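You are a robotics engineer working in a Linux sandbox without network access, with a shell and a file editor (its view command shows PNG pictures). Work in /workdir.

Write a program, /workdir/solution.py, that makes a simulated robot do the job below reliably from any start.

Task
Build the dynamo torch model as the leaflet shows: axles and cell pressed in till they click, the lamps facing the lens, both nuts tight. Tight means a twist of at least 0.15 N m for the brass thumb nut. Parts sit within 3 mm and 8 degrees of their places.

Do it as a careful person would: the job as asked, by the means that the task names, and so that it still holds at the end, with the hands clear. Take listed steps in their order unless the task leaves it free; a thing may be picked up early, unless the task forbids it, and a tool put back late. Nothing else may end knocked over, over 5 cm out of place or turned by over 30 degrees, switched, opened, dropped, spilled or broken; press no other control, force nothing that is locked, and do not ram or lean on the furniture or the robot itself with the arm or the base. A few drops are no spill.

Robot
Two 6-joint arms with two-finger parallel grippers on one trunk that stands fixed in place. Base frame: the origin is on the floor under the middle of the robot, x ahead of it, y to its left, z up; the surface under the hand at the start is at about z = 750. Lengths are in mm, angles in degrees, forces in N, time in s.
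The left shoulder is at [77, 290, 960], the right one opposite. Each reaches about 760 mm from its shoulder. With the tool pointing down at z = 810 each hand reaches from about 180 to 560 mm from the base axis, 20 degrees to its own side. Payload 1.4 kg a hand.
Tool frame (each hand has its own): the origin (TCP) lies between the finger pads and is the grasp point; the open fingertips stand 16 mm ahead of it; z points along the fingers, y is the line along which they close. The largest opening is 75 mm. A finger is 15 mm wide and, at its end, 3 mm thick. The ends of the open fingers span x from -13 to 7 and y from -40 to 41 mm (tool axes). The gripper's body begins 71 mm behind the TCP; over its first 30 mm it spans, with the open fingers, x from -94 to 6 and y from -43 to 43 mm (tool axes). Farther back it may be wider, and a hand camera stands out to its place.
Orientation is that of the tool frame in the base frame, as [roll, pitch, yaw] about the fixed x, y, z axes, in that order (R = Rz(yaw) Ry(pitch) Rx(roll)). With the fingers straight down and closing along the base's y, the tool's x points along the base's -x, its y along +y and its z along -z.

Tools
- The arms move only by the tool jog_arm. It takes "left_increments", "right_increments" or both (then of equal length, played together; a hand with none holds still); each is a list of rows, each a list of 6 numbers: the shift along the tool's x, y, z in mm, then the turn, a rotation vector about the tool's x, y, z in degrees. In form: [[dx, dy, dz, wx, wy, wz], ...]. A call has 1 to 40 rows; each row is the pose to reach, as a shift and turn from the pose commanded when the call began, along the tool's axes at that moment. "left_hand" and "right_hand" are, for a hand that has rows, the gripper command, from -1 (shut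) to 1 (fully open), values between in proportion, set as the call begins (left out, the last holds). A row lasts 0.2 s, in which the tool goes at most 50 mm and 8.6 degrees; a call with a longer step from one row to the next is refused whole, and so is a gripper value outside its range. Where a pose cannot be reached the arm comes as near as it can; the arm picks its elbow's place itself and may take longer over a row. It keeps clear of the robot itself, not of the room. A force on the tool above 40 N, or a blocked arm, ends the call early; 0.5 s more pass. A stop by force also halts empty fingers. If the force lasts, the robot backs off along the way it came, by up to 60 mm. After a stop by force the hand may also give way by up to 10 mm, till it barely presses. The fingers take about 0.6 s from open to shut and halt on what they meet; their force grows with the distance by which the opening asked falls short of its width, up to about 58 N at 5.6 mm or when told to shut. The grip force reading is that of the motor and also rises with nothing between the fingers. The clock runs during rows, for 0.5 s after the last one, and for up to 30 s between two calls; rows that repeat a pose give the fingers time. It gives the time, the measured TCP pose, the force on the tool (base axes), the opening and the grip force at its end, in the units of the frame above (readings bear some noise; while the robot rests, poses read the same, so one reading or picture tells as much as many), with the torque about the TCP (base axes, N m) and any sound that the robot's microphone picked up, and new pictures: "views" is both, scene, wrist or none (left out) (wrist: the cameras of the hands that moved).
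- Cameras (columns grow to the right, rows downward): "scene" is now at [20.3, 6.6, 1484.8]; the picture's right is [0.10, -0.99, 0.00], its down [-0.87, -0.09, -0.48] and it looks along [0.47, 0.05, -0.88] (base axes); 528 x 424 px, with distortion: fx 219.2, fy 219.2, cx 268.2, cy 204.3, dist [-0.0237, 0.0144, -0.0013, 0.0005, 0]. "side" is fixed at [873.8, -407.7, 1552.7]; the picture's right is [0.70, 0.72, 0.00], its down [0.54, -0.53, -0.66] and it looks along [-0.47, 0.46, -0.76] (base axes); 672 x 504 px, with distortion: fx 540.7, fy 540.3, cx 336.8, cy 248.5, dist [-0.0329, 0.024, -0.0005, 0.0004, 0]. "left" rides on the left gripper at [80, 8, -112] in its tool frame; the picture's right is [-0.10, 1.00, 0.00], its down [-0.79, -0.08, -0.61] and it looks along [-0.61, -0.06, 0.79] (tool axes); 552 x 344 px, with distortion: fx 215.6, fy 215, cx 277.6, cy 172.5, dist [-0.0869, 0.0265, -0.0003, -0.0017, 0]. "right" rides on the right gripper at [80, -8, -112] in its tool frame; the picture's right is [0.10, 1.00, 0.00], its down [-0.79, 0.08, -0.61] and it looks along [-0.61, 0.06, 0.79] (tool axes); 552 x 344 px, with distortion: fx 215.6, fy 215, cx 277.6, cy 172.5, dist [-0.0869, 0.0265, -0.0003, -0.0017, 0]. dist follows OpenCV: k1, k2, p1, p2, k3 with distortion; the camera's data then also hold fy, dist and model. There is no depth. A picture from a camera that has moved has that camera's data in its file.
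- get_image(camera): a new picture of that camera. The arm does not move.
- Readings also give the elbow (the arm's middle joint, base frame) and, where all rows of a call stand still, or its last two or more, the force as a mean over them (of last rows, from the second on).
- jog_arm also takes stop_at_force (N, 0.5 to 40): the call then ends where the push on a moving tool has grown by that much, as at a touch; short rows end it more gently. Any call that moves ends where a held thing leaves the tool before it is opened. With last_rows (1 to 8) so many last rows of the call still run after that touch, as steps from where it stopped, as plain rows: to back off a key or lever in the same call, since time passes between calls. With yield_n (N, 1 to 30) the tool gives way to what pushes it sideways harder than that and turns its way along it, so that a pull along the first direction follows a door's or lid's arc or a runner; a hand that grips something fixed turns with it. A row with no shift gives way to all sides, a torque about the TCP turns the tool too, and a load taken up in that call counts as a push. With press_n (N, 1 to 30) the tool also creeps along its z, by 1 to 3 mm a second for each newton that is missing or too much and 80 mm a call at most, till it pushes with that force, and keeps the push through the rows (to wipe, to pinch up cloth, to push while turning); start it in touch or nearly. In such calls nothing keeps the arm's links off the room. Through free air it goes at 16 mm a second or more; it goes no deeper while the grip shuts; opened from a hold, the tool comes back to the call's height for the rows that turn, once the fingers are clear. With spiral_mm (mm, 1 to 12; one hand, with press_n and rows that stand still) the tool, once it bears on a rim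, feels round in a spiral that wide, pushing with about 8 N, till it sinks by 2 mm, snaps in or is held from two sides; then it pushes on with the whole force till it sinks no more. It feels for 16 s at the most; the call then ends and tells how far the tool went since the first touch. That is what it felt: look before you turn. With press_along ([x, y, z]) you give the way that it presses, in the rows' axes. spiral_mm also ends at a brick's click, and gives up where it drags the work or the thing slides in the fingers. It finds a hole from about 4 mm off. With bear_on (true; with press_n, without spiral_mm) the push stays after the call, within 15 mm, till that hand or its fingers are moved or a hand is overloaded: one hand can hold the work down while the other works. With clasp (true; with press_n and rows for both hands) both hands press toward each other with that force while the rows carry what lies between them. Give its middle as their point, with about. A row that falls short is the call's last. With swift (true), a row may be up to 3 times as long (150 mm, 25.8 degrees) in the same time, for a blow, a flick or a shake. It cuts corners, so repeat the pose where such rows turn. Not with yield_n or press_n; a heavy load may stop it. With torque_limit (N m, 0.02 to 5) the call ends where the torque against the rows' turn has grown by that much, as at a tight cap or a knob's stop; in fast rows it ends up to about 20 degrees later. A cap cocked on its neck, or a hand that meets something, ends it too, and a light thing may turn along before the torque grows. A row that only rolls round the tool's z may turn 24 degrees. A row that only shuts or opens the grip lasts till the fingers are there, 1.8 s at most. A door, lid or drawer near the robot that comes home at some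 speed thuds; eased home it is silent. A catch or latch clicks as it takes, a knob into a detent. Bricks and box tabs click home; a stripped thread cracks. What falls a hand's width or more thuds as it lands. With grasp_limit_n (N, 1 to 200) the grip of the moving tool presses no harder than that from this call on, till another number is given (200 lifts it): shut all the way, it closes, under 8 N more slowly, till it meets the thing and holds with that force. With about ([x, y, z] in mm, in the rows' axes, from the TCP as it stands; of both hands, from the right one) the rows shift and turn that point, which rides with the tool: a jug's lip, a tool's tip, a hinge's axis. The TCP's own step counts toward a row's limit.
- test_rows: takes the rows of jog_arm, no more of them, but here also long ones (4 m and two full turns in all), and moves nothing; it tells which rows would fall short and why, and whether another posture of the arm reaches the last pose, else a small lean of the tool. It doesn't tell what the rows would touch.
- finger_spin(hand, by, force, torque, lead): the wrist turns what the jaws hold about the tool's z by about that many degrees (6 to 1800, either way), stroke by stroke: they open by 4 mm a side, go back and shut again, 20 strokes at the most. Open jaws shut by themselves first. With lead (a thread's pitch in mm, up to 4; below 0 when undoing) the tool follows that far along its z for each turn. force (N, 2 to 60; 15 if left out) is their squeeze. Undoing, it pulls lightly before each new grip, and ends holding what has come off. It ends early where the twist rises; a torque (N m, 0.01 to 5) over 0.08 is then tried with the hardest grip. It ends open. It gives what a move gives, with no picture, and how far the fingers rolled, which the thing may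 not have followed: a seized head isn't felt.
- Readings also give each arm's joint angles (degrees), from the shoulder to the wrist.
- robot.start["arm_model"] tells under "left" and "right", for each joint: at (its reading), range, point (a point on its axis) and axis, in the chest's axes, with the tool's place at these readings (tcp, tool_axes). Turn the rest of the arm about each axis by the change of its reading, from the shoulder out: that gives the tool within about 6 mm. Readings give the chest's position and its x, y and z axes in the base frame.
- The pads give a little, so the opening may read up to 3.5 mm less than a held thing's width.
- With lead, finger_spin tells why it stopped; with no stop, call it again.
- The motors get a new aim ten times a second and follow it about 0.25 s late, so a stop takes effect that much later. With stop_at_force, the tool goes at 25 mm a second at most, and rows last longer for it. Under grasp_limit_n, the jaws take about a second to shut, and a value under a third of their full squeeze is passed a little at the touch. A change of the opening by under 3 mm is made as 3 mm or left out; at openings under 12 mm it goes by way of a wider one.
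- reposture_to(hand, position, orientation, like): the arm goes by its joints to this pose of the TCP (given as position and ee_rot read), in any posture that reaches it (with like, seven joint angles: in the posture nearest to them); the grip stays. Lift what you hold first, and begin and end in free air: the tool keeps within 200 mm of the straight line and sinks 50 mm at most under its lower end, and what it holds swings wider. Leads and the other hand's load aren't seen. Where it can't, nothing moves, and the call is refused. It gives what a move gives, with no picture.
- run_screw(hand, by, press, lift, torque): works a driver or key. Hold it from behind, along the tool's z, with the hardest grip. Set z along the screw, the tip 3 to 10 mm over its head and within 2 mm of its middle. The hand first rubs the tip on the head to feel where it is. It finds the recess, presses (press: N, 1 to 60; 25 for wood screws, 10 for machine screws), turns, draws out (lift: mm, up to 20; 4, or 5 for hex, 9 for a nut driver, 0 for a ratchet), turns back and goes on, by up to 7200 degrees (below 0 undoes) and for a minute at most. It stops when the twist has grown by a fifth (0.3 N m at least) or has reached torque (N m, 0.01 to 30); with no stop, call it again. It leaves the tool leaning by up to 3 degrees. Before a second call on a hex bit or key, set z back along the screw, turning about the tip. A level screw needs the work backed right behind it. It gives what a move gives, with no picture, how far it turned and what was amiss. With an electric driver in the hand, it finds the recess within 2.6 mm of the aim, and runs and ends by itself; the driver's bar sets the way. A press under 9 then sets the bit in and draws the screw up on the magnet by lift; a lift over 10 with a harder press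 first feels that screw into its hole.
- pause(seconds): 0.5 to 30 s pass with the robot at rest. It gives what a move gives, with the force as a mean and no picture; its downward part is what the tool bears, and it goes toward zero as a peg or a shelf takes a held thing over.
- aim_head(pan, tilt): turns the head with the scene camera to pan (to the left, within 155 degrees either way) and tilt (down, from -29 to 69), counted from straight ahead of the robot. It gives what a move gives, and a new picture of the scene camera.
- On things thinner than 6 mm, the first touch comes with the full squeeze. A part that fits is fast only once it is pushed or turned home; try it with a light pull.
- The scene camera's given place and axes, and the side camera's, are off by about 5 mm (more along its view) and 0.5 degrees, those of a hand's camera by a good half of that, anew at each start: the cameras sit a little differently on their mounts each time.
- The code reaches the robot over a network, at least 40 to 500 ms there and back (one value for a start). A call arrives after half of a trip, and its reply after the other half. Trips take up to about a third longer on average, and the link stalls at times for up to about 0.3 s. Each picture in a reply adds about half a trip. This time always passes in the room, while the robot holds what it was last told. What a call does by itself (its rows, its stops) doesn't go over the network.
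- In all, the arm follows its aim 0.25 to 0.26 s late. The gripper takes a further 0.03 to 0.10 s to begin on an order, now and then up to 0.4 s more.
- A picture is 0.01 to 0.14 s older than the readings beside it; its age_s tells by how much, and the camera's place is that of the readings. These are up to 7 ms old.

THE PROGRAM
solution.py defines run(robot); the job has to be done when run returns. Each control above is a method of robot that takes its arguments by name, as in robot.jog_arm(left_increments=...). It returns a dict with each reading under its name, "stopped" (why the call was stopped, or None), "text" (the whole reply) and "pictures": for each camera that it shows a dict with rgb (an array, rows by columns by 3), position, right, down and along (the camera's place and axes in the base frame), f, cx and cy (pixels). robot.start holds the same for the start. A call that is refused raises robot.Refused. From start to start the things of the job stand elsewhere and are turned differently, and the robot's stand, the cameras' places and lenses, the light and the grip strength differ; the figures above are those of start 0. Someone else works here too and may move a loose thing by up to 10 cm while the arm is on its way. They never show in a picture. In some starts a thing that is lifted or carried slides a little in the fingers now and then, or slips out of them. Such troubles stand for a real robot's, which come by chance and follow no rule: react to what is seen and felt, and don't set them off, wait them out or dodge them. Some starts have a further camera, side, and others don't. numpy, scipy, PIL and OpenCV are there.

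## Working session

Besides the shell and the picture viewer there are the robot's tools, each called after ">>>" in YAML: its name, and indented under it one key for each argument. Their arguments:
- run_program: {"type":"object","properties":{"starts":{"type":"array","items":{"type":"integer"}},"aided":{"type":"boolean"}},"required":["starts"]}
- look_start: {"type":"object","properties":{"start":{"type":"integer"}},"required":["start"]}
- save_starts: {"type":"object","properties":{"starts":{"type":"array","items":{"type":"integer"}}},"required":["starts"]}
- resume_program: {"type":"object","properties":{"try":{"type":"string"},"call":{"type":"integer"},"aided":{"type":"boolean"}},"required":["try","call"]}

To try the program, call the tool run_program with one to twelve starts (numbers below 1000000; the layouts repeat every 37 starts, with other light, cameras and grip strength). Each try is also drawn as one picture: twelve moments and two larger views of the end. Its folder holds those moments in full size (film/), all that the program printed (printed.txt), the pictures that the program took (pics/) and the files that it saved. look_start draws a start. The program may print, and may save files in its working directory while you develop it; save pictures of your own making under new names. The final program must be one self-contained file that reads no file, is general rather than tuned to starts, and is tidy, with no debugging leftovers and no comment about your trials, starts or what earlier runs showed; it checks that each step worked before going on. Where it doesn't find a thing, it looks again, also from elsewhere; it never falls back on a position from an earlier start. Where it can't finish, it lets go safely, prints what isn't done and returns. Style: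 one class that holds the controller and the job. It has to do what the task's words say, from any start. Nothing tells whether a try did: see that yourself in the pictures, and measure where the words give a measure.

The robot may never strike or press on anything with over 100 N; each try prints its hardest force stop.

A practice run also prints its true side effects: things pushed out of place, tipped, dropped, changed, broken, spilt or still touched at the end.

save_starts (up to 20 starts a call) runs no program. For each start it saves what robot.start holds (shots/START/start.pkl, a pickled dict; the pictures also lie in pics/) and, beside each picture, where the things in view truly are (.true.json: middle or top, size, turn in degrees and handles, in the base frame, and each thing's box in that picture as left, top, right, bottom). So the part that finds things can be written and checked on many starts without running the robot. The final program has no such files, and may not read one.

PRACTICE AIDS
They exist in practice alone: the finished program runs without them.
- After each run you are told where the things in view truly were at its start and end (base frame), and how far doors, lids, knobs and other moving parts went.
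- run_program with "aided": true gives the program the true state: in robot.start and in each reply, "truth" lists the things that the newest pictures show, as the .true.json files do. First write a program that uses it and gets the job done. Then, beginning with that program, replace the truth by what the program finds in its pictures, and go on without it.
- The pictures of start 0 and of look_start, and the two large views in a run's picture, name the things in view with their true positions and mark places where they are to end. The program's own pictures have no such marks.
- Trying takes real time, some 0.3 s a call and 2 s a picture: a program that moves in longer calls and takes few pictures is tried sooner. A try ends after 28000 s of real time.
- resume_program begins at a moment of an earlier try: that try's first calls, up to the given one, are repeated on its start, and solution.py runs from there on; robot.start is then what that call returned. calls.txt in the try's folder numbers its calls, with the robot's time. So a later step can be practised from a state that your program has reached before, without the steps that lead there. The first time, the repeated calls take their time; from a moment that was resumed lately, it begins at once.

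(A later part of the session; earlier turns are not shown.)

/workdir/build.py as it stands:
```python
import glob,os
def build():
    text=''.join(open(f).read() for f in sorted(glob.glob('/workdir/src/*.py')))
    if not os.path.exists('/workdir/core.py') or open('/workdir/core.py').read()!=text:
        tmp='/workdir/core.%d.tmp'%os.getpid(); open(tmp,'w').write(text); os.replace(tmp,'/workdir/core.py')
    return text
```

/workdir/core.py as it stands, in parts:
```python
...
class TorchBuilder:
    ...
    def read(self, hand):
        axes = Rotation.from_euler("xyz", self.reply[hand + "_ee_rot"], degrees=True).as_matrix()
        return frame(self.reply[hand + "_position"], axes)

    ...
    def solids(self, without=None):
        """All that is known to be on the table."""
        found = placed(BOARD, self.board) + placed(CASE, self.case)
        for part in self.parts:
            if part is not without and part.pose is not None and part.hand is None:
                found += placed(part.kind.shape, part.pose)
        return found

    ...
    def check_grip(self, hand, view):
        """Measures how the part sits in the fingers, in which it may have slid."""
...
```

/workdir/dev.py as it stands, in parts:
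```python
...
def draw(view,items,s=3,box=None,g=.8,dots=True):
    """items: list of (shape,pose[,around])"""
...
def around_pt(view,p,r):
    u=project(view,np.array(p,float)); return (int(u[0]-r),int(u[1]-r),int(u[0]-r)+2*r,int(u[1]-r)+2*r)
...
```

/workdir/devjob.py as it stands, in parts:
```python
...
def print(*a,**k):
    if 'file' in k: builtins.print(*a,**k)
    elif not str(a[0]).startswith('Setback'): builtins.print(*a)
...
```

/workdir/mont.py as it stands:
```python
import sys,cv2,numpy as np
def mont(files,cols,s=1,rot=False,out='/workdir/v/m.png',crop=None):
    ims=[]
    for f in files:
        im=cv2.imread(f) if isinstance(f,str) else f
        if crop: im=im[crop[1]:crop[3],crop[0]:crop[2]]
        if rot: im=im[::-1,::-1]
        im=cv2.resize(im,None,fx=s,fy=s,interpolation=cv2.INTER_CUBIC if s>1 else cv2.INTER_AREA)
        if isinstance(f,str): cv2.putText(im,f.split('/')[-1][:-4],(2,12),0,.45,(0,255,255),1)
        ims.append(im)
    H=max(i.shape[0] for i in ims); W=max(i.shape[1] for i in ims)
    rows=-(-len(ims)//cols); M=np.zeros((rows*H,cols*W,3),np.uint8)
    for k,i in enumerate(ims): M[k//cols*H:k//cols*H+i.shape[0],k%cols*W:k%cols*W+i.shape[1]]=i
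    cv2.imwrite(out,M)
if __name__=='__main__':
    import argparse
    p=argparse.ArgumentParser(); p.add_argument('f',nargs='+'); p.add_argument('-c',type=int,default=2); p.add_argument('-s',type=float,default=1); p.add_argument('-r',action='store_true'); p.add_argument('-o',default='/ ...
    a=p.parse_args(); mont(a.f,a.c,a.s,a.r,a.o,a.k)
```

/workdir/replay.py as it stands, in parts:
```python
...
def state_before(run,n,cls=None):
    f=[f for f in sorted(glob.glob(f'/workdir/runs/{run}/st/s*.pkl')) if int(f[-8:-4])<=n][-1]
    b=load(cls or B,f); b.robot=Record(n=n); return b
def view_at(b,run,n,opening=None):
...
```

```bash
cd /workdir; cat replay.py t64.py | head -70; grep -h -A3 "PLAN yellow" runs/044_start*/log.txt | grep -c grip; for s in 0 5 10 13 22 23 29 36; do echo "== $s"; awk '/PLAN yellow/{f=1} /STEP 8/{f=0} f' runs/044_start$s/log.txt | grep -E "grip|lean|ENGAGED|pressed|sight" | cut -c1-120; done
```

```text
import os; os.environ['OPENBLAS_NUM_THREADS']='1'
exec(open('/workdir/devjob.py').read())
import json
from mont import mont
def LOG(*a): builtins.print(*a,flush=True)
def state_before(run,n,cls=None):
    f=[f for f in sorted(glob.glob(f'/workdir/runs/{run}/st/s*.pkl')) if int(f[-8:-4])<=n][-1]
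    b=load(cls or B,f); b.robot=Record(n=n); return b
def view_at(b,run,n,opening=None):
    calls=[int(l.split()[0]) for l in open(f'/workdir/runs/{run}/calls.txt') if 'get_image' in l]
    F=sorted([f for f in glob.glob(f'/workdir/runs/{run}/pics/*.json') if f.endswith(('left.json','right.json')) and not os.path.basename(f).startswith('000')],key=lambda f:int(os.path.basename(f).split('_')[0]))
    f=F[calls.index(n)]; hand=f.split('_')[-1][:-5]; d=json.load(open(f)); d['rgb']=cv2.imread(f[:-5]+'.png')[...,::-1]
    read=make_view(d).pose@inverse(b.arms[hand].mount)
    b.reply={**b.reply,hand+'_position':read[:3,3],hand+'_ee_rot':Rotation.from_matrix(read[:3,:3]).as_euler('xyz',degrees=True)}
    if opening is not None: b.reply[hand+'_gripper_width']=opening
    b.robot.get_image=lambda camera:{'pictures':{hand:d}}
    return hand,b.look(hand)
exec(open('replay.py').read())
ims=[]
class C(B):
    def note(s,what,**f):
        f=Record(**f)
        if what=='grip':
            LOG(s.robot.n,'grip %.2f n%.0f'%(f.fit.share,f.fit.count),gap(f.change,np.eye(4)).round(1)); ims.append(draw(f.view,[(f.shape,f.fit.pose,s.solids())],3,around_pt(f.view,f.fit.pose[:3,3],45)))
        if what=='sight':
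            LOG(s.robot.n,'sight %.2f n%.0f'%(f.fit.merit,f.fit.count),gap(f.fit.pose,f.part.pose).round(1)); ims.append(draw(f.view,[(f.part.kind.shape,f.fit.pose,f.around)],3,around_pt(f.view,carry(f.fit.pose,f.part.kind.middle),45)))
for n,s in ((190,190),(232,232),(277,277),(352,277),(425,277),(530,530)):
    b=state_before('043_start2',s,C); b.robot.n=n; hand,v=view_at(b,'043_start2',n); b.check_grip(hand,v)
for n,s in ((166,162),(180,169),(221,218),(267,263)):
    b=state_before('043_start2',s,C); b.robot.n=n; hand,v=view_at(b,'043_start2',n,18); t=b.tool(hand)[:2,3]
    b.sight(min([p for p in b.parts if p.kind is AXLE],key=lambda p:length(p.pose[:2,3]-t)),v)
mont(ims,5)
6
== 0
   #485 sight m0.71 [ 1.   1.7  0.  -0.  -0.   0. ] [([631.0, 417.0, 769.0], 0)]
   #501 lean 0.70 [ 1.05 -0.5 ] tilt 1.3 [0]
   #503 grip 0.43 n86 [ 1.7 -0.3 -0.2  0.   0.3  0. ] slid 0.57 [ 2.5  0.1 -2.7 -0.1  0.8 -0.1]
   #589 lean 0.72 [3.1  2.51] tilt 4.3 [4]
   #591 grip 0.42 n84 [ 0.1 -0.2 -0.2  0.   0.3  0. ] slid 0.60 [ 1.1  0.2 -3.2 -0.1  0.5 -0.1]
    ENGAGED 0 [-0.3 -0.4 -3.1  0.1  0.1  0.1]
   #605 pressed [ 2.3  3.   0.1  0.3 -0.2 -0.1] (1.5, -5)
   #620 sight m0.97 [ 1.2 -1.2 -0.  -0.  -0.  -0. ] [([295.0, -56.0, 770.0], 0)]
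   #627 grip 0.52 n26 [-0.   0.1 -0.  -0.   0.   0. ] slid 0.71 [-1.2  0.1  1.7  0.  -5.  -0.1]
    ENGAGED 0 [-0.7  0.5 -3.7  0.2 -0.  -0.5]
   #638 pressed [-1.   0.2 -0.7 -0.2 -0.2 -0.1] (1.5, -5)
   #652 sight m0.54 [ 0.5  0.  -0.   0.   0.   0. ] []
   #658 grip 0.64 n63 [ 0.8  0.1 -0.  -0.  -0.1 -0. ] slid 0.64 
   #680 sight m0.64 [ 2.7 -0.2  0.   0.   0.   0.1] []
   #689 grip 0.67 n55 [-0.2 -0.3 -0.  -0.  -0.1 -0.1] slid 0.96 [ 2.4 -0.2 -4.7  0.   1.1  0. ]
   #713 sight m1.01 [ 0.2 -0.1 -0.   0.  -0.  -0. ] []
   #719 grip 0.45 n44 [-0.5 -0.2 -0.  -0.  -0.  -0. ] slid 0.47 
   #811 grip 0.46 n44 [-0.7  0.  -0.  -0.  -0.1  0. ] slid 0.48 
   #900 grip 0.40 n38 [ 0.6 -0.1  0.  -0.   0.  -0. ] slid 0.43 
   #983 grip 0.58 n55 [ 0.  -0.1  0.  -0.   0.1 -0. ] slid 0.72 [-2.7 -0.2  3.5 -0.   5.8 -0. ]
   #1006 sight m0.92 [-0.3  0.6 -0.  -0.  -0.   0. ] []
   #1012 grip 0.43 n41 [-0.7 -0.3 -0.  -0.  -0.1  0. ] slid 0.44 
    ENGAGED 0 [-0.3 -0.3 -3.3  0.1 -0.   0.1]
   #1036 pressed [-0.8 -0.8 -1.7 -0.1 -0.1 -0.2] (8.8, -28)
   #1043 sight m0.98 [ 0.9  0.8 -0.  -0.  -0.   0. ] [([475.0, -126.0, 780.0], 0)]
   #1056 grip 0.70 n126 [-0.6 -0.4 -0.  -0.2  0.1 -0.6] slid 0.76 
    ENGAGED 0 [-0.2 -0.2 -5.1  0.   0.1 -0.3]
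   #1069 pressed [ 0.3 -0.6  0.  -0.   0.1  0.2] (8.8, -28)
   #1083 sight m1.23 [ 0.8 -0.7 -0.  -0.   0.  -0. ] [([258.0, -312.0, 760.0], 90)]
   #1092 grip 0.94 n98 [-0.4 -0.  -0.1 -0.   0.4  0.1] slid 0.95 
   #1125 sight m1.16 [ 1.3  1.7  0.   0.  -0.  -0.1] [([323.0, 24.0, 770.0], 90)]
   #1133 grip 0.82 n86 [-0.5  0.2 -0.2 -0.  -0.2  0.1] slid 0.92 [ 0.6  0.  -2.  -0.   0.5  0.1]
   #1155 sight m0.86 [ 2.6 -1.2  0.  -0.  -0.   0. ] [([372.0, -195.0, 770.0], 90)]
   #1166 grip 0.44 n39 [-0.1  0.2 -0.1 -0.1  0.3  0.4] slid 0.77 [ 2.4 -0.  -2.8  0.   2.5 -0. ]
   #1188 sight m1.21 [ 1.2  0.4  0.   0.  -0.   0. ] [([355.0, 350.0, 778.0], 0)]
   #1197 grip 0.97 n70 [-0.8 -0.2 -0.1 -0.  -0.1  0.1] slid 0.97 
    ENGAGED 0 [-0.3 -0.1 -3.6 -0.  -0.  -0.1]
   #1210 pressed [-0.8 -1.1  0.  -0.1 -0.2  0. ] (4.7, -8)
   #1218 sight m1.34 [ 2.9 -0.5 -0.  -0.  -0.  -0. ] [([438.0, -244.0, 780.0], 0)]
   #1224 grip 0.56 n65 [ 0.4 -0.1  0.   0.  -0.  -0.2] slid 0.58 
    ENGAGED 0 [-0.1  0.3 -3.3  0.1 -0.  -0.2]
   #1237 pressed [-1.1  1.1 -0.5  0.  -0.2 -0.2] (4.7, -8)
   #1245 sight m1.24 [ 0.9  1.5 -0.   0.  -0.  -0. ] [([359.0, -136.0, 784.0], 0)]
   #1259 grip 0.77 n35 [ 0.4 -0.1  0.   0.  -0.1  0. ] slid 0.78 
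    ENGAGED 0 [-0.1  0.3 -4.  -0.1  0.1 -0.1]
   #1285 pressed [-0.4  0.4 -0.4  0.1 -0.1  0. ] (4.7, -8)
   #1293 sight m0.86 [ 1.7  0.5 -0.  -0.  -0.   0.1] [([267.0, -162.0, 757.0], 90)]
   #1299 grip 0.65 n55 [-0.4  0.   0.1  0.   0.1  0.1] slid 0.71 
   #1322 sight m1.33 [-0.2 -1.5  0.   0.  -0.   0.1] [([352.0, -186.0, 767.0], 90)]
   #1330 grip 0.98 n33 [-0.1 -0.3  0.   0.  -0.  -0.1] slid 0.99 
   #1352 sight m1.02 [ 0.3  0.3  0.   0.  -0.   0. ] [([350.0, 213.0, 784.0], 0)]
   #1361 grip 0.63 n33 [-0.9 -0.2 -0.  -0.   0.  -0. ] slid 0.68 
    ENGAGED 0 [ 0.9 -0.4 -3.6 -0.1 -0.2 -0.3]
   #1387 pressed [ 0.1  0.3 -0.4 -0.2 -0.1  0. ] (4.3, -6)
   #1394 sight m0.88 [ 1.4  1.2  0.  -0.  -0.   0.2] [([593.0, 96.0, 776.0], 0)]
   #1405 grip 0.75 n122 [ 0.6 -0.4 -0.1  0.   0.2  0.3] slid 0.75 
    ENGAGED 0 [ 0.3  0.1 -4.2  0.3 -0.1 -0.1]
   #1420 pressed [ 0.2 -0.5 -1.2 -0.1  0.1  0.1] (4.3, -6)
   #1428 sight m0.77 [ 0.8  1.1 -0.   0.   0.  -0. ] []
   #1434 grip 0.34 n31 [-0.1  0.   0.   0.  -0.   0. ] slid 0.37 
   #1456 sight m0.71 [ 0.3 -0.7 -0.   0.  -0.   0. ] []
   #1464 grip 0.79 n66 [-0.2 -0.3  0.  -0.   0.1 -0. ] slid 0.81 
    ENGAGED 1 [-0.2 -1.2 -3.6 -0.1 -0.2 -0. ]
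   #1483 pressed [ 0.  -1.1  0.5 -0.  -0.1  0. ] (2.2, -4)
   #1561 sight m0.96 [ 0.9  0.6  0.   0.  -0.   0. ] []
   #1570 grip 0.57 n57 [-1.  -0.1 -0.   0.  -0.   0. ] slid 0.61 
    ENGAGED 2 [ 0.1 -1.2 -5.8 -0.1  0.  -0.1]
   #1600 pressed [ 0.3 -1.4  0.3 -0.2 -0.  -0.1] (1.1, -5)
== 5
   #606 sight m0.75 [-0.5  2.3  0.   0.   0.  -0. ] [([498.0, 416.0, 769.0], 0)]
   #620 lean 0.61 [ 2.46 -0.39] tilt 2.8 [2]
   #622 grip 0.53 n145 [-0.8  0.5 -0.4  0.   0.2 -0. ] slid 0.59 
   #707 lean 0.67 [-1.33 -0.83] tilt 1.7 [1]
   #709 grip 0.37 n100 [ 0.5  0.5 -0.1 -0.   0.  -0. ] slid 0.51 [ 1.8 -0.1 -3.6  0.   2.5 -0. ]
   #799 lean 0.64 [ 0.88 -0.15] tilt 1.0 [2]
   #801 grip 0.46 n126 [-0.  -0.5 -0.3 -0.  -0.1 -0. ] slid 0.58 [ 0.8 -0.6 -2.7  0.   0.5 -0. ]
    ENGAGED 0 [ 0.1 -0.2 -3.7  0.1  0.2  0. ]
   #815 pressed [ 0.2 -1.4  0.6 -0.  -0.1  0.1] (1.5, -6)
== 10
   #493 sight m1.05 [ 0.5 -2.1  0.  -0.   0.  -0. ] [([467.0, 465.0, 769.0], 0)]
   #501 lean 0.81 [3.07 0.11] tilt 3.4 [2]
   #503 grip 0.51 n137 [-0.8 -0.  -0.2  0.   0.3 -0. ] slid 0.62 [ 0.7  0.4 -2.6 -0.1  1.6 -0. ]
    ENGAGED 0 [-0.9  0.3 -3.1  0.1  0.1  0.2]
   #517 pressed [ 1.6 -0.3  0.5 -0.  -0.1  0. ] (2.7, -4)
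== 13
   #589 sight m0.93 [ 0.9 -0.4  0.  -0.  -0.   0. ] [([559.0, 401.0, 769.0], 0)]
   #603 lean 0.74 [ 0.34 -0.33] tilt 0.6 [0]
   #605 grip 0.50 n138 [ 0.7 -0.2 -0.3 -0.   0.3 -0. ] slid 0.57 
    ENGAGED 1 [-0.4 -0.1 -3.   0.  -0.1  0. ]
   #628 pressed [-0.5 -1.6 -0.3 -0.1 -0.  -0.1] (3.2, -6)
   #641 sight m0.36 [ 1.8 -1.5  0.  -0.  -0.   0. ] [([246.0, -71.0, 770.0], 0)]
   #654 sight m0.67 [ 0.5  0.9 -0.   0.   0.   0. ] [([246.0, -71.0, 770.0], 0)]
   #660 grip 0.51 n27 [-0.9 -0.2  0.   0.  -0.1 -0. ] slid 0.60 [-0.9 -0.2  1.7  0.  -3.4 -0. ]
    ENGAGED 0 [ 0.8  0.1 -3.7 -0.  -0.1 -0.5]
   #672 pressed [ 1.2 -0.  -0.2  0.1  0.1 -0.1] (3.2, -6)
   #680 sight m0.77 [ 0.5 -0.3  0.  -0.   0.   0. ] []
   #686 grip 0.51 n48 [-1.1 -0.1 -0.1 -0.  -0.  -0. ] slid 0.70 [ 2.5  0.1 -4.  -0.  14.  -0. ]
   #775 grip 0.48 n46 [ 0.2 -0.  -0.  -0.  -0.  -0. ] slid 0.61 [ 2.7 -0.1 -2.3  0.   9.5  0. ]
   #863 grip 0.40 n38 [-0.  -0.3 -0.  -0.  -0.  -0. ] slid 0.45 
   #950 grip 0.42 n40 [ 0.5  0.1  0.1 -0.  -0.2 -0. ] slid 0.44 
   #971 sight m0.67 [ 0.7 -1.1 -0.  -0.  -0.   0. ] []
   #978 grip 0.38 n36 [ 0.6 -0.2  0.  -0.  -0.1 -0. ] slid 0.43 
   #1070 grip 0.45 n43 [-0.5 -0.1 -0.   0.   0.  -0. ] slid 0.49 
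   #1162 grip 0.36 n34 [-1.3  0.  -0.  -0.   0.   0. ] slid 0.36 
   #1250 grip 0.34 n33 [-0.1  0.1  0.  -0.  -0.1  0. ] slid 0.49 [-1.7 -0.1  1.9  0.  -2.6  0. ]
   #1338 sight m0.73 [ 0.8 -1.3 -0.  -0.  -0.   0.2] [([302.0, -63.0, 780.0], 0)]
   #1348 grip 0.39 n78 [ 1.2 -0.2  0.1  0.  -0.1 -1.1] slid 0.40 
    ENGAGED 0 [-0.1  0.3 -3.6  0.1  0.  -0.4]
   #1362 pressed [ 0.4  0.2 -1.7 -0.1 -0.2  0.1] (6.2, -5)
   #1370 sight m0.87 [ 0.9 -0.1 -0.   0.   0.  -0.1] [([432.0, -145.0, 778.0], 0)]
   #1382 grip 0.90 n75 [-0.3 -0.  -0.1  0.   0.3 -0.1] slid 0.92 
    ENGAGED 0 [ 0.1  0.5 -3.3 -0.  -0.2 -0.1]
   #1394 pressed [ 0.   1.1  1.   0.   0.  -0.1] (6.2, -5)
   #1401 sight m0.60 [ 4.5  0.5  0.  -0.   0.  -0.1] [([372.0, -199.0, 780.0], 0)]
   #1408 grip 0.75 n89 [-0.5  0.  -0.1 -0.   0.3 -0.3] slid 0.80 
    ENGAGED 0 [ 0.1  0.3 -3.7  0.3 -0.  -0.4]
   #1420 pressed [ 0.2  0.5 -0.2  0.  -0.1  0. ] (6.2, -5)
   #1428 sight m0.90 [ 2.1 -0.9 -0.  -0.   0.   0. ] [([235.0, -121.0, 784.0], 0)]
   #1435 grip 0.54 n32 [-1.1 -0.3 -0.   0.   0.1  0. ] slid 0.56 
    ENGAGED 1 [-0.3 -1.6 -3.8 -0.   0.  -0.2]
   #1466 pressed [-0.9 -2.2 -0.9  0.1 -0.   0.1] (3.6, -5)
   #1480 sight m0.76 [ 0.3 -0.1 -0.  -0.  -0.  -0. ] [([525.0, -48.0, 784.0], 0)]
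   #1489 grip 0.59 n30 [-0.   0.1  0.   0.  -0.   0. ] slid 0.61 
    ENGAGED 1 [-0.2 -0.4 -5.9  0.   0.1 -0.1]
   #1531 pressed [-0.6  0.5 -1.  -0.2 -0.4 -0.1] (1.6, -8)
   #1539 sight m0.92 [ 0.9 -2.3 -0.   0.   0.   0.2] [([530.0, 140.0, 776.0], 0)]
   #1550 grip 0.65 n95 [-0.6 -0.2  0.2 -0.  -0.1 -0.3] slid 0.70 
    ENGAGED 0 [ 0.4  0.  -4.6  0.   0.1 -0.2]
   #1563 pressed [ 1.1  0.4  0.1  0.  -0.  -0.1] (1.6, -8)
   #1570 sight m0.71 [-0.2 -1.4  0.   0.   0.  -0. ] []
   #1577 grip 0.75 n56 [-2.1 -0.3 -0.   0.   0.3  0. ] slid 0.86 [ 0.3 -0.1 -3.7  0.   2.1  0. ]
    ENGAGED 0 [ 1.1 -1.  -3.5 -0.3 -0.5 -0.1]
   #1589 pressed [ 1.4 -1.2 -0.6  0.  -0.1  0. ] (1.6, -8)
   #1659 sight m0.42 [ 1.6  0.7 -0.  -0.  -0.  -0. ] []
   #1665 grip 0.78 n63 [ 0.1  0.4 -0.  -0.  -0.  -0. ] slid 0.79 
    ENGAGED 1 [ 0.2 -0.2 -5.7  0.   0.1  0.2]
   #1686 pressed [ 0.2  0.5 -0.3  0.4  0.   0.3] (1.2, -4)
== 22
   #432 sight m0.60 [ 1.   1.3  0.  -0.  -0.  -0. ] [([616.0, 346.0, 769.0], 0)]
   #445 lean 0.78 [ 0.04 -0.03] tilt 0.3 []
   #447 grip 0.38 n73 [ 2. -0. -0. -0. -0. -0.] slid 0.36 
    ENGAGED 0 [-0.5 -0.1 -3.5 -0.1  0.1  0.3]
   #460 pressed [-0.6 -1.7  2.2 -0.2 -0.2 -0. ] (14.5, -43)
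== 23
   #629 sight m0.46 [ 1.8  2.4  0.  -0.   0.   0. ] [([567.0, 465.0, 769.0], 0)]
   #640 lean 0.72 [-0.4  -0.51] tilt 0.5 [1]
   #642 grip 0.40 n98 [-1.9 -0.1 -0.2  0.   0.2  0. ] slid 0.52 [-0.8  0.2 -3.3  0.1  1.1  0. ]
    ENGAGED 0 [-0.6  0.7 -4.4  0.1  0.3  0.4]
   #656 pressed [ 0.6  1.  -0.8  0.1 -0.1 -0.1] (2.7, -5)
== 29
   #750 sight m0.94 [ 0.6 -1.   0.  -0.  -0.   0. ] [([430.0, 450.0, 769.0], 0)]
   #758 lean 0.76 [-0.9  -0.83] tilt 1.3 [2]
   #760 grip 0.57 n156 [-0.4  0.4 -0.2 -0.  -0.1  0. ] slid 0.59 
   #850 lean 0.73 [ 3.89 -6.58] tilt 8.0 [8]
   #852 grip 0.50 n138 [ 0.6  0.2 -0.4  0.  -0.2 -0. ] slid 0.63 [ 2.  -0.  -4.   0.  -2.7 -0. ]
    ENGAGED 2 [ 0.2 -0.8 -4.5 -0.2  0.1  0.1]
   #890 pressed [ 0.1 -5.4  0.5 -0.1  0.1 -0.1] (3.0, -5)
== 36
   #739 sight m0.89 [-0.5  0.4  0.  -0.   0.  -0. ] [([464.0, 440.0, 769.0], 0)]
   #750 lean 0.71 [0.28 0.09] tilt 0.3 [2]
   #752 grip 0.51 n144 [ 1.   0.1 -0.4 -0.1  0.4  0. ] slid 0.59 
   #838 lean 0.78 [-0.04 -0.75] tilt 0.7 [2]
   #840 grip 0.43 n120 [ 0.5  0.8 -0.2 -0.1  0.1  0. ] slid 0.56 [ 1.8  0.3 -3.2 -0.   1.7  0. ]
   #929 lean 0.66 [ 3.49 -0.27] tilt 3.8 [3]
   #931 grip 0.42 n117 [ 0.2 -0.7 -0.1  0.1  0.4 -0. ] slid 0.45 
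    ENGAGED 3 [ 0.   2.  -3.5  0.   0.3 -0. ]
   #972 pressed [ 3.2  2.6 -0.5  0.  -0.1  0.1] (2.3, -5)
   #986 sight m0.98 [ 0.3  0.5 -0.   0.   0.  -0. ] [([229.0, -69.0, 765.0], 30)]
   #993 grip 0.53 n27 [-1.5  0.2 -0.  -0.   4.9  0.1] slid 0.54 
   #1015 sight m0.77 [ 2.9  0.3  0.   0.  -0.  -0. ] [([276.0, -56.0, 770.0], 0)]
   #1027 grip 0.72 n36 [ 0.4 -0.   0.  -0.   1.3  0. ] slid 0.80 
   #1048 sight m1.11 [ 0.8  0.1 -0.   0.   0.   0. ] [([431.0, 482.0, 770.0], 0)]
   #1060 grip 0.54 n27 [ 0.   0.  -0.  -0.   0.2  0. ] slid 0.67 [ 1.  -0.  -2.4  0.   1.8 -0.1]
    ENGAGED 0 [-1.5 -0.  -3.7  0.   0.1 -0.9]
   #1071 pressed [-0.4  0.1 -0.8 -0.1  0.1 -0.1] (4.2, -6)
   #1079 sight m0.66 [ 1.6 -2.1 -0.   0.   0.  -0. ] []
   #1090 grip 0.61 n57 [ 0.1  0.4  0.  -0.   0.   0.1] slid 0.62 
   #1111 sight m0.49 [1.9 1.1 0.  0.  0.  0. ] []
   #1121 grip 0.54 n44 [-0.7  0.   0.  -0.  -0.2 -0. ] slid 0.65 [-0.3  0.1 -0.2 -0.  -5.7  0. ]
   #1142 sight m0.88 [-0.6  2.6 -0.   0.   0.  -0. ] []
   #1151 grip 0.63 n49 [ 0.8  0.3 -0.   0.   0.   0. ] slid 0.72 [  1.    0.2  -4.6   0.  -18.2   0. ]
   #1172 sight m0.90 [ 0.2  0.3 -0.   0.  -0.  -0. ] []
   #1180 grip 0.38 n37 [-0.1  0.2 -0.  -0.  -0.1 -0. ] slid 0.46 
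    ENGAGED 0 [ 0.2 -0.7 -3.2 -0.2 -0.   0.2]
   #1203 pressed [-0.3 -1.2 -1.9 -0.5  0.2 -0.1] (13.0, -27)
   #1217 sight m0.84 [-0.8  1.5 -0.  -0.  -0.  -0. ] [([419.0, -72.0, 780.0], 0)]
   #1225 grip 0.59 n169 [-0.7  0.2  0.1 -0.  -0.9 -0.1] slid 0.59 
    ENGAGED 0 [-0.4  0.3 -4.7 -0.2  0.1 -0.3]
   #1238 pressed [-0.3 -0.   0.4  0.1 -0.1  0.1] (13.0, -27)
   #1245 sight m1.19 [ 0.9 -0.5 -0.  -0.  -0.   0.1] [([236.0, -246.0, 768.0], 0)]
   #1252 grip 0.73 n41 [ 0.5  0.2 -0.  -0.   0.   0.2] slid 0.75 
    ENGAGED 0 [-0.2 -0.6 -5.2 -0.1 -0.1 -0.4]
   #1265 pressed [-0.2  0.8  0.4  0.2 -0.2 -0.1] (13.0, -27)
   #1272 sight m0.75 [ 1.4 -0.9  0.  -0.   0.  -0. ] [([387.0, -195.0, 780.0], 0)]
   #1281 grip 0.84 n95 [ 0.9  0.   0.1 -0.  -0.6 -0.2] slid 0.82 
    ENGAGED 0 [-0.5 -0.5 -6.9 -0.  -0.2 -0.3]
   #1294 pressed [ 0.1  0.1  1.   0.1 -0.1  0. ] (13.0, -27)
   #1308 sight m0.78 [ 1.4  0.1 -0.  -0.  -0.   0. ] [([461.0, -64.0, 784.0], 0)]
   #1317 grip 0.83 n40 [-0.9  0.2 -0.   0.  -0.   0. ] slid 0.83 
    ENGAGED 0 [-0.2 -0.7 -5.1 -0.   0.1  0.1]
   #1342 pressed [-0.2 -2.1 -0.4 -0.2 -0.2 -0. ] (13.0, -27)
   #1350 sight m0.97 [ 0.3 -0.6 -0.   0.  -0.   0. ] [([571.0, -138.0, 784.0], 0)]
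   #1360 grip 0.48 n26 [0.2 0.2 0.  0.  0.  0. ] slid 0.63 [ 2.6  0.3  0.5 -0.   8.6 -0. ]
    ENGAGED 1 [ 0.3 -0.4 -3.  -0.2  0.  -0.2]
   #1396 pressed [-0.4  0.2 -1.4 -0.2 -0.2  0.1] (1.9, -5)
   #1404 sight m0.90 [ 0.9 -0.6  0.  -0.  -0.   0.2] [([542.0, 145.0, 776.0], 0)]
   #1416 grip 0.70 n107 [ 0.3  0.1 -0.1  0.  -0.1  0.1] slid 0.68 
    ENGAGED 0 [-0.  -1.  -3.4 -0.1 -0.1 -0.3]
   #1429 pressed [ 0.5 -0.6 -1.1 -0.  -0.1  0.1] (1.9, -5)
   #1444 sight m0.70 [ 0.5  0.7 -0.   0.   0.  -0. ] []
   #1475 sight m0.30 [-2.  2.  0. -0.  0.  0.] []
   #1487 sight m0.71 [-1.3  0.7 -0.   0.  -0.  -0. ] []
   #1496 grip 0.32 n28 [-0.6  0.1  0.  -0.   0.9  0. ] slid 0.34 
   #1518 sight m0.78 [ 1.5  0.1 -0.   0.   0.  -0. ] []
   #1526 grip 0.73 n59 [-0.2  0.1  0.  -0.   0.1 -0. ] slid 0.74 
    ENGAGED 0 [ 0.4 -0.8 -3.7 -0.3 -0.2 -0. ]
   #1536 pressed [ 0.2 -1.3  1.2 -0.   0.1 -0. ] (2.4, -5)
   #1615 sight m0.64 [ 1.2 -0.3  0.  -0.   0.  -0. ] []
   #1623 grip 0.27 n22 [1.1 0.2 0.1 0.  7.7 0. ] slid 0.35 
   #1645 sight m0.67 [ 2.   0.2 -0.  -0.  -0.  -0. ] []
   #1656 grip 0.28 n25 [ 1.3  0.1  0.1 -0.  -0.   0. ] slid 0.35 
   #1678 sight m0.67 [ 1.6  0.6  0.  -0.  -0.   0. ] []
   #1686 grip 0.57 n50 [ 0.3  0.1 -0.  -0.   0.1  0. ] slid 0.56 
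   #1710 sight m0.22 [ 1.5  3.1  0.  -0.   0.   0. ] []
   #1722 sight m0.32 [ 0.8  4.4  0.   0.  -0.   0. ] []
   #1734 sight m0.13 [ 9.3 -3.3  0.   0.   0.   0. ] []
   #1746 sight m0.27 [ 0.8  4.9 -0.  -0.  -0.  -0. ] []
   #1758 sight m0.16 [-0.5  4.   0.   0.   0.  -0. ] []
```

```bash
cd /workdir; cat > t70.py <<'E'
exec(open('replay.py').read())
ims=[]
class C(B):
    def note(s,what,**f):
        f=Record(**f)
        if what=='grip':
            p=f.fit.pose[:3,3]; r=s.R
            ims.append(draw(f.view,[],240/r,around_pt(f.view,p-s.dz*Z,r))); ims.append(draw(f.view,[(f.shape,f.fit.pose,s.solids())],240/r,around_pt(f.view,p-s.dz*Z,r)))
for run,n,R,dz in (('044_start36',752,72,10),('044_start13',605,72,10),('044_start13',686,30,8),('044_start0',719,30,8)):
    b=state_before(run,n,C); b.robot.n=n; b.R=R; b.dz=dz; hand,v=view_at(b,run,n); b.check_grip(hand,v)
mont(ims,4)
E
python3 t70.py; grep -n "def draw" -A14 dev.py
```

```text
6:def draw(view,items,s=3,box=None,g=.8,dots=True):
7-    """items: list of (shape,pose[,around])"""
8-    H,W=view.rgb.shape[:2]; x0,y0,x1,y1=box or (0,0,W,H)
9-    M=np.array([[s,0,-x0*s],[0,s,-y0*s]],float)
10-    im=cv2.warpAffine(np.ascontiguousarray((255*(np.clip(view.rgb[:,:,::-1],0,255)/255)**g).astype(np.uint8)),M,(int((x1-x0)*s),int((y1-y0)*s)),flags=cv2.INTER_CUBIC)
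11-    for k,it in enumerate(items):
12-        e=find_edges(view,*it,most=5000)
13-        for u in project(view,carry(it[1],e.points)):
14-            cv2.circle(im,(int((u[0]-x0)*s*16),int((u[1]-y0)*s*16)),12 if s>2 else 6,[(0,255,255),(255,0,255),(0,255,0),(0,0,255)][k%4],-1,cv2.LINE_AA,4)
15-    return im
16-def around_pt(view,p,r):
17-    u=project(view,np.array(p,float)); return (int(u[0]-r),int(u[1]-r),int(u[0]-r)+2*r,int(u[1]-r)+2*r)
18-def save(ims,cols,out='v/m.png'): mont(ims,cols,out=out)
19-def fat(d):
20-    v=Record(**d); v.gain=d.get('gain',np.ones(3,np.float32)); v.hidden=None if v.hidden is None else np.unpackbits(v.hidden,axis=1)[:,:v.rgb.shape[1]]>0; return v
```

View /workdir/v/m.png

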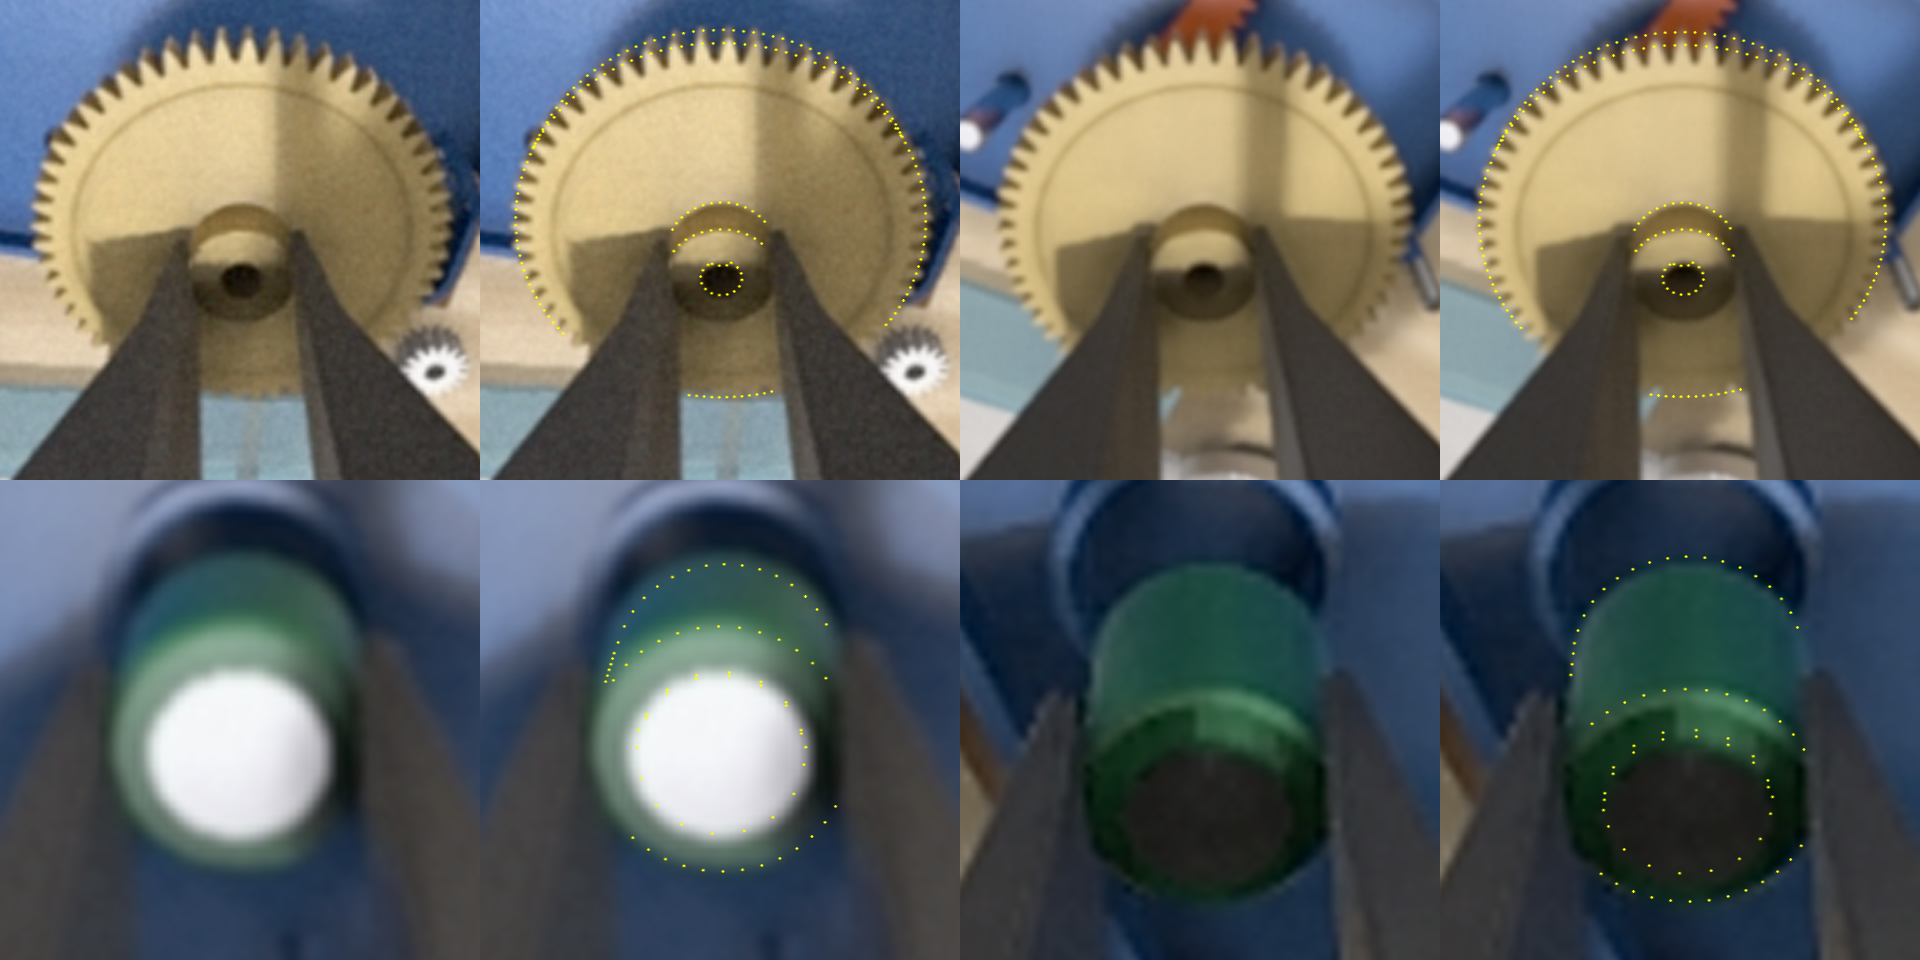

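```bash
cd /workdir; python3 mont.py runs/044_start36/dbg/{0750,0838,0929}_lean?.jpg runs/044_start5/dbg/{0620,0707,0799}_lean?.jpg runs/044_start0/dbg/0501_lean?.jpg runs/044_start29/dbg/0758_lean?.jpg -c 8 -s 1; grep -h " lean " runs/044_start*/log.txt | awk '{print $3, $(NF-1), $NF}' | tr '\n' ';' | fold -w 250
```

```text
0.67 0.7 [0];0.71 2.6 [4];0.70 1.3 [0];0.72 4.3 [4];0.70 1.2 [];0.66 3.5 [3];0.65 0.8 [0];0.76 0.9 [];0.81 3.4 [2];0.76 0.6 [];0.69 0.5 [0];0.68 1.1 [0];0.50 2.2 [3];0.79 4.7 [5];0.74 0.6 [0];0.65 0.8 [];0.67 1.5 [1];0.82 1.3 [];0.61 0.6 [];0.73 0.6 
[0];0.65 0.3 [];0.68 0.1 [0];0.82 0.4 [0];0.78 0.3 [];0.65 1.1 [1];0.69 0.7 [];0.61 1.0 [0];0.71 2.5 [3];0.77 1.0 [];0.72 0.5 [1];0.59 5.1 [];0.56 6.4 [];0.78 2.5 [];0.68 0.6 [];0.65 0.7 [0];0.67 0.1 [0];0.76 4.1 [4];0.79 0.6 [];0.76 1.3 [2];0.73 8.0
 [8];0.77 0.7 [];0.67 0.9 [3];0.71 0.3 [2];0.78 0.7 [2];0.66 3.8 [3];0.70 1.3 [0];0.64 0.6 [0];0.79 1.9 [1];0.61 2.8 [2];0.67 1.7 [1];0.64 1.0 [2];0.59 5.3 [2];0.74 2.7 [2];
```

View /workdir/v/m.png

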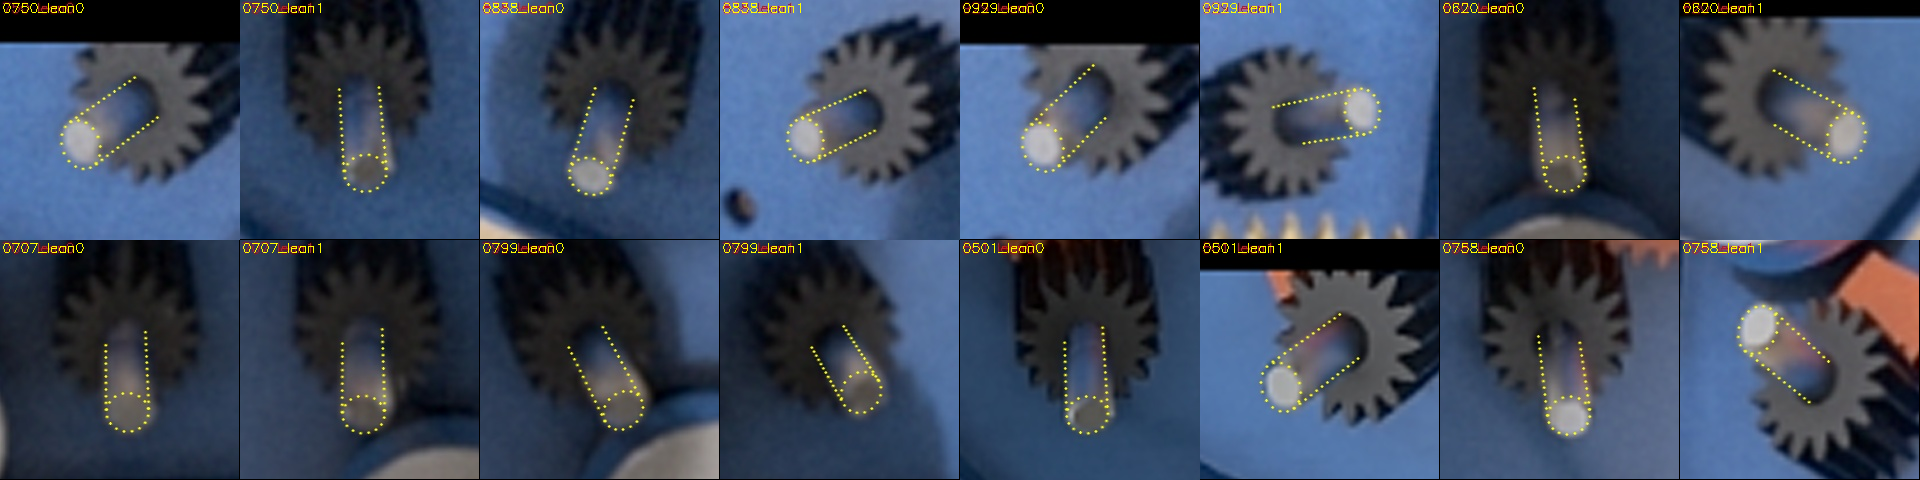

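```bash
cd /workdir; python3 - <<'E'
import re,glob
for s in (0,5,10,13,17,22,23,29,36):
    on=False; out=[]
    for l in open(f'runs/044_start{s}/log.txt'):
        if 'STEP' in l: on='STEP 10' in l; on and out.append('|')
        if on and 'peck' in l:
            v=[float(x) for x in re.findall(r'-?\d+\.?\d*',l.split('at')[1])]; out.append('%.1f,%.1f:%.1f'%tuple(v[:3]))
        if on and ('ENGAGED' in l or 'slid [' in l or 'pressed' in l): out.append(re.sub(r' +',' ',l.strip())[:34])
    print(s,' '.join(out)[:420])
for s,k in ((17,'STEP 16'),(23,'STEP 16'),(17,'STEP 14'),(10,'STEP 18'),(23,'STEP 3 ')):
    on=False; out=[]
    for l in open(f'runs/044_start{s}/log.txt'):
        if 'STEP' in l: on=k in l
        if on and 'peck' in l:
            v=[float(x) for x in re.findall(r'-?\d+\.?\d*',l.split('at')[1])]; out.append('%.1f,%.1f,%.1f:%.1f'%(v[0],v[1],v[3],v[2]))
        if on and ('ENGAGED' in l or 'slid [' in l or 'pressed' in l or 'grip' in l): out.append(re.sub(r' +',' ',l.strip())[:44])
    print(s,k,' '.join(out)[:520])
E
```

```text
0 | -0.5,-1.0:-2.2 1.1,0.2:1.9 -0.5,-1.4:-0.5 0.2,-0.2:-1.6 -0.5,0.5:0.4 -0.1,-0.9:-1.5 0.2,-1.2:-0.9 0.5,0.6:0.9 0.2,-0.9:-0.8 | -0.3,-0.5:-1.4 0.1,0.3:1.6 0.2,-0.1:0.6 0.3,-0.0:1.8 -0.7,0.1:-0.4 0.4,-0.9:-0.7 0.4,0.5:-0.6 -0.2,1.0:-0.1 0.4,-1.1:-0.4 | -0.4,-0.3:-0.2 0.3,0.6:-0.1 -0.2,-0.6:-0.3 0.4,-0.2:-0.2 -0.0,0.4:0.1 -1.0,-0.0:1.5 -0.1,-1.5:0.2 0.2,0.0:1.7 0.8,0.5:-0.9 | ENGAGED 0 [-0.3 -0.3 -3.3 0.1 -0.  slid [-0
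5 | -0.1,-0.2:-1.4 1.8,-0.6:1.3 -0.5,0.1:0.8 0.8,-0.2:-0.5 0.4,-0.8:-0.3 1.2,0.6:0.1 -0.9,0.3:-1.1 0.1,1.2:-1.8 -1.8,-0.3:-0.9 | 0.5,0.1:-1.3 0.3,0.6:-0.5 0.2,-0.1:0.8 1.3,-1.2:0.2 0.5,-0.4:0.3 -0.7,0.7:-1.3 -1.3,-1.0:-0.1 -0.4,0.6:-0.7 -0.2,-1.0:0.2 | 0.2,-0.2:0.1 -0.1,0.2:0.8 -0.4,-1.7:-0.1 0.3,-0.6:-0.4 0.0,-0.8:1.3 0.2,-0.6:-0.9 0.3,-0.2:-0.2 0.3,-0.5:0.6 -0.0,-0.8:0.8 | -0.3,-0.1:-0.1 0.8,-1.0:0.8 0.1,0.4:0.3 -0.3
10 | | 0.0,0.3:-0.0 0.4,0.1:1.1 0.8,0.4:0.2 0.2,1.0:-0.4 0.4,0.3:1.2 0.2,0.5:-0.7 0.4,0.1:-0.9 -0.2,0.3:-0.3 -0.3,-0.1:-1.3 | 0.1,0.1:-0.1 0.4,0.2:-1.0 0.5,-0.4:-0.3 -0.9,0.6:-0.1 0.1,-0.4:0.2 1.2,-1.0:-0.5 -0.3,-0.2:0.3 0.2,-0.7:-0.3 -0.9,1.4:-0.4 | -0.0,0.7:-0.5 -0.1,1.0:0.2 0.9,-0.6:-0.0 -0.1,0.1:-0.0 0.5,-0.2:-0.3 -0.7,0.9:-0.1 -0.6,-1.3:0.5 -1.2,1.6:-0.8 -0.4,1.0:0.7 | -0.4,0.1:-2.2 -0.2,-0.1:0.3 0.0,0.1:0.4 0.2,-0
13 | 0.0,-0.0:-1.9 0.1,-0.2:-0.5 -0.0,0.0:-0.3 -0.0,-0.2:-0.0 0.0,-0.1:-0.2 0.2,0.2:-0.8 0.0,0.1:0.9 0.0,-0.1:-0.5 0.3,0.1:-0.0 | 0.5,0.5:0.1 -0.0,-0.1:-0.9 0.1,-0.2:1.1 0.4,0.5:-0.6 -0.3,0.0:-0.3 -0.8,-0.6:0.3 0.2,-0.1:-0.2 -0.0,-0.2:-0.9 0.4,0.1:-0.3 | 0.5,-0.3:-0.9 0.1,-0.9:1.4 0.1,-0.6:-0.2 0.3,-1.0:0.2 0.3,-0.2:0.1 0.3,-0.3:-0.0 -0.0,-0.7:-0.2 0.1,-0.5:0.6 0.0,-0.4:0.0 | 0.0,-0.1:-1.2 -0.0,0.1:0.8 0.8,-0.3:-1.1 0.8
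17 | ENGAGED 0 [ 0.3 -0.8 -3.1 -0.2 0.  slid [ 0.5 -1.3 4.2 -0.2 0.1 0.1]  #758 pressed [ 0.4 -1.6 -0.4 -0.1 
22 | 0.3,0.4:-2.2 0.2,-0.1:0.7 0.0,-0.4:-0.3 0.1,-0.4:-0.9 -0.2,-0.4:0.2 0.2,0.1:0.2 -1.7,-0.6:2.3 0.2,0.5:0.5 -0.3,0.1:1.3 | 0.1,0.5:-0.7 -0.1,0.3:-0.0 -0.4,-0.5:0.0 0.3,-0.2:0.2 0.0,0.3:0.8 0.7,0.7:-0.3 0.2,-0.4:-0.2 -0.3,-0.2:-0.4 -0.1,-0.1:-0.1 | 0.1,-0.0:0.2 -0.6,-0.4:1.0 0.1,0.1:-0.9 0.2,0.2:-0.3 0.7,0.1:-0.2 0.2,0.3:-0.2 -0.6,-0.3:-0.7 0.6,0.0:-0.6 0.1,-0.2:0.3 | 0.0,-0.2:-2.2 -0.6,0.7:-0.9 -0.1,0.6:1.2 0.1,-0.2:
23 | 0.1,-0.0:-1.7 -0.3,-0.5:0.2 1.6,0.9:-0.9 1.1,0.4:-1.8 0.5,0.5:-1.1 0.9,0.1:-1.3 0.9,0.1:-1.4 -0.6,0.2:-0.6 3.3,-1.3:1.3 | -0.4,-0.4:-1.3 -0.2,0.2:-0.7 0.2,0.7:-0.7 -0.0,0.4:-0.2 -0.1,-0.6:0.9 2.8,-0.8:1.8 2.5,0.7:1.5 0.3,0.0:-0.7 0.5,0.9:0.1 | 0.2,0.1:-1.6 0.2,-0.3:-2.4 -0.6,-0.8:-1.5 -0.5,-0.3:-0.9 1.7,-1.9:1.5 -0.2,-0.4:-0.8 -0.1,-1.1:-1.1 0.1,-0.3:-0.6 -0.2,-1.6:-0.5 | ENGAGED 0 [ 0.1 -1.4 -2.8 -0.4 -0. slid [ 0
29 | | -0.7,0.7:-1.1 0.3,-0.7:1.7 -0.4,1.2:0.4 -0.3,0.7:-1.2 -0.1,0.7:-1.0 -0.5,0.4:-1.1 0.2,0.5:-0.1 0.2,-1.4:2.1 0.6,1.1:-0.3 | -0.4,-0.0:-1.1 -0.4,-0.5:-0.3 0.2,0.7:-0.1 0.4,0.6:0.4 0.1,0.3:-0.2 0.5,0.9:0.3 0.1,0.0:-0.1 2.4,-1.3:1.9 -0.5,0.0:0.0 | 0.8,-0.5:-0.8 0.6,-0.0:1.1 0.6,0.6:-1.1 -0.0,-0.5:1.5 0.0,0.4:-0.8 -0.5,-0.4:-0.4 -1.1,0.2:0.0 2.3,-1.6:1.4 -1.2,-0.2:0.5 | -0.5,0.3:-0.9 1.5,-1.6:2.3 -0.1,-0.8:-0.4 0.1,-0
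36 | ENGAGED 0 [ 0.2 -0.7 -3.2 -0.2 -0. slid [-0.1 -1.1 2.6 -0.2 0.1 0.1]  #1203 pressed [-0.3 -1.2 -1.9 -0.5
17 STEP 16 #1177 grip 0.62 n94 [-0.1 -0.1 0. 0. -0.2 -0 1.2,-0.9,-0.1:-0.6 0.5,-0.5,-0.1:0.5 1.1,-0.1,0.0:0.1 0.1,-0.8,-0.1:0.4 -0.7,0.7,0.2:0.1 0.0,0.5,-0.2:0.0 -0.1,-0.3,-0.2:-0.2 -1.7,-0.4,-0.1:-0.1 ENGAGED 8 [-0. 1. -4. 0.1 0.2 -0.1] slid [ 1.8 1.8 -0.9 0. -0.3 0.1] [-1.1, 1.4, #1266 pressed [ 1.8 1.8 -0.9 0. -0.3 0.1] (1
23 STEP 16 #1509 grip 0.65 n115 [-2.3 0.3 0.2 -0.1 -1.1 1.4,-0.1,0.1:-1.2 0.4,-0.1,-0.1:0.2 -0.2,0.4,-0.1:0.2 -0.1,-0.8,0.1:-0.1 0.0,-0.6,-0.3:0.3 -0.8,-0.3,0.0:-0.2 2.5,1.0,-0.4:0.2 1.2,0.6,-0.0:0.1 ENGAGED 8 [-0.4 0.8 -6.5 -0.4 0.4 -0.1] slid [-0.5 0.8 -0.6 -0. -0.1 -0. ] [-1.7, 1. #1598 pressed [-0.5 0.8 -0.6 -0. -0.1 -0. ] 
17 STEP 14 #1015 grip 0.65 n33 [0.8 0.1 0. 0.1 0.1 0.1] 1.6,-0.0,0.1:1.9 -0.7,0.6,-0.1:-0.2 0.9,-1.0,-0.1:0.2 0.4,-0.6,-0.0:-0.3 0.7,2.1,0.4:0.5 -0.2,-0.5,0.1:-0.9 1.6,1.9,-0.4:0.1 1.0,1.2,-0.1:0.1 ENGAGED 8 [-0.9 -0.8 -4.7 -0. -0.1 -0.1] slid [-0.9 -0.5 47.2 0.2 -0.3 -0.2] [-1.3, - slid [ 0.1 -0.8 -0.8 0.2 -0.1 -0.1] [-2.3, - #1112 pressed [ 0.1 -0.8 -0.8 0.2 -0.1 -0.1]
10 STEP 18 #1577 grip 0.82 n76 [-0.9 0.6 -0.1 0. 0.1 0. 0.3,0.0,-0.0:-0.6 1.1,0.3,-0.1:-0.3 -1.1,0.9,0.1:0.3 -0.0,-0.9,0.0:0.3 -0.9,-0.2,-0.1:0.1 ENGAGED 5 [ 1.6 -0.8 -4.7 0.3 -0.1 -0.2] slid [ 2.1 -0.4 0.4 0.1 -0. 0.1] [-1.1, -1.9 #1632 pressed [ 2.1 -0.4 0.4 0.1 -0. 0.1] (1
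23 STEP 3  #361 grip 0.65 n167 [-0.1 0.2 0.3 -0. 0.4 -0 0.0,-0.4,-0.1:0.8 1.0,-1.3,0.2:0.2 0.1,-0.2,-0.1:-0.9 0.1,1.0,-0.0:0.5 -0.2,0.1,0.0:0.6 ENGAGED 5 [-0.7 -1.5 -3.6 -0.1 -0.2 0. ] slid [ 0.7 -1.3 0.1 -0.1 0.1 -0. ] [-0.3, 1. #423 pressed [ 0.7 -1.3 0.1 -0.1 0.1 -0. ] (
```

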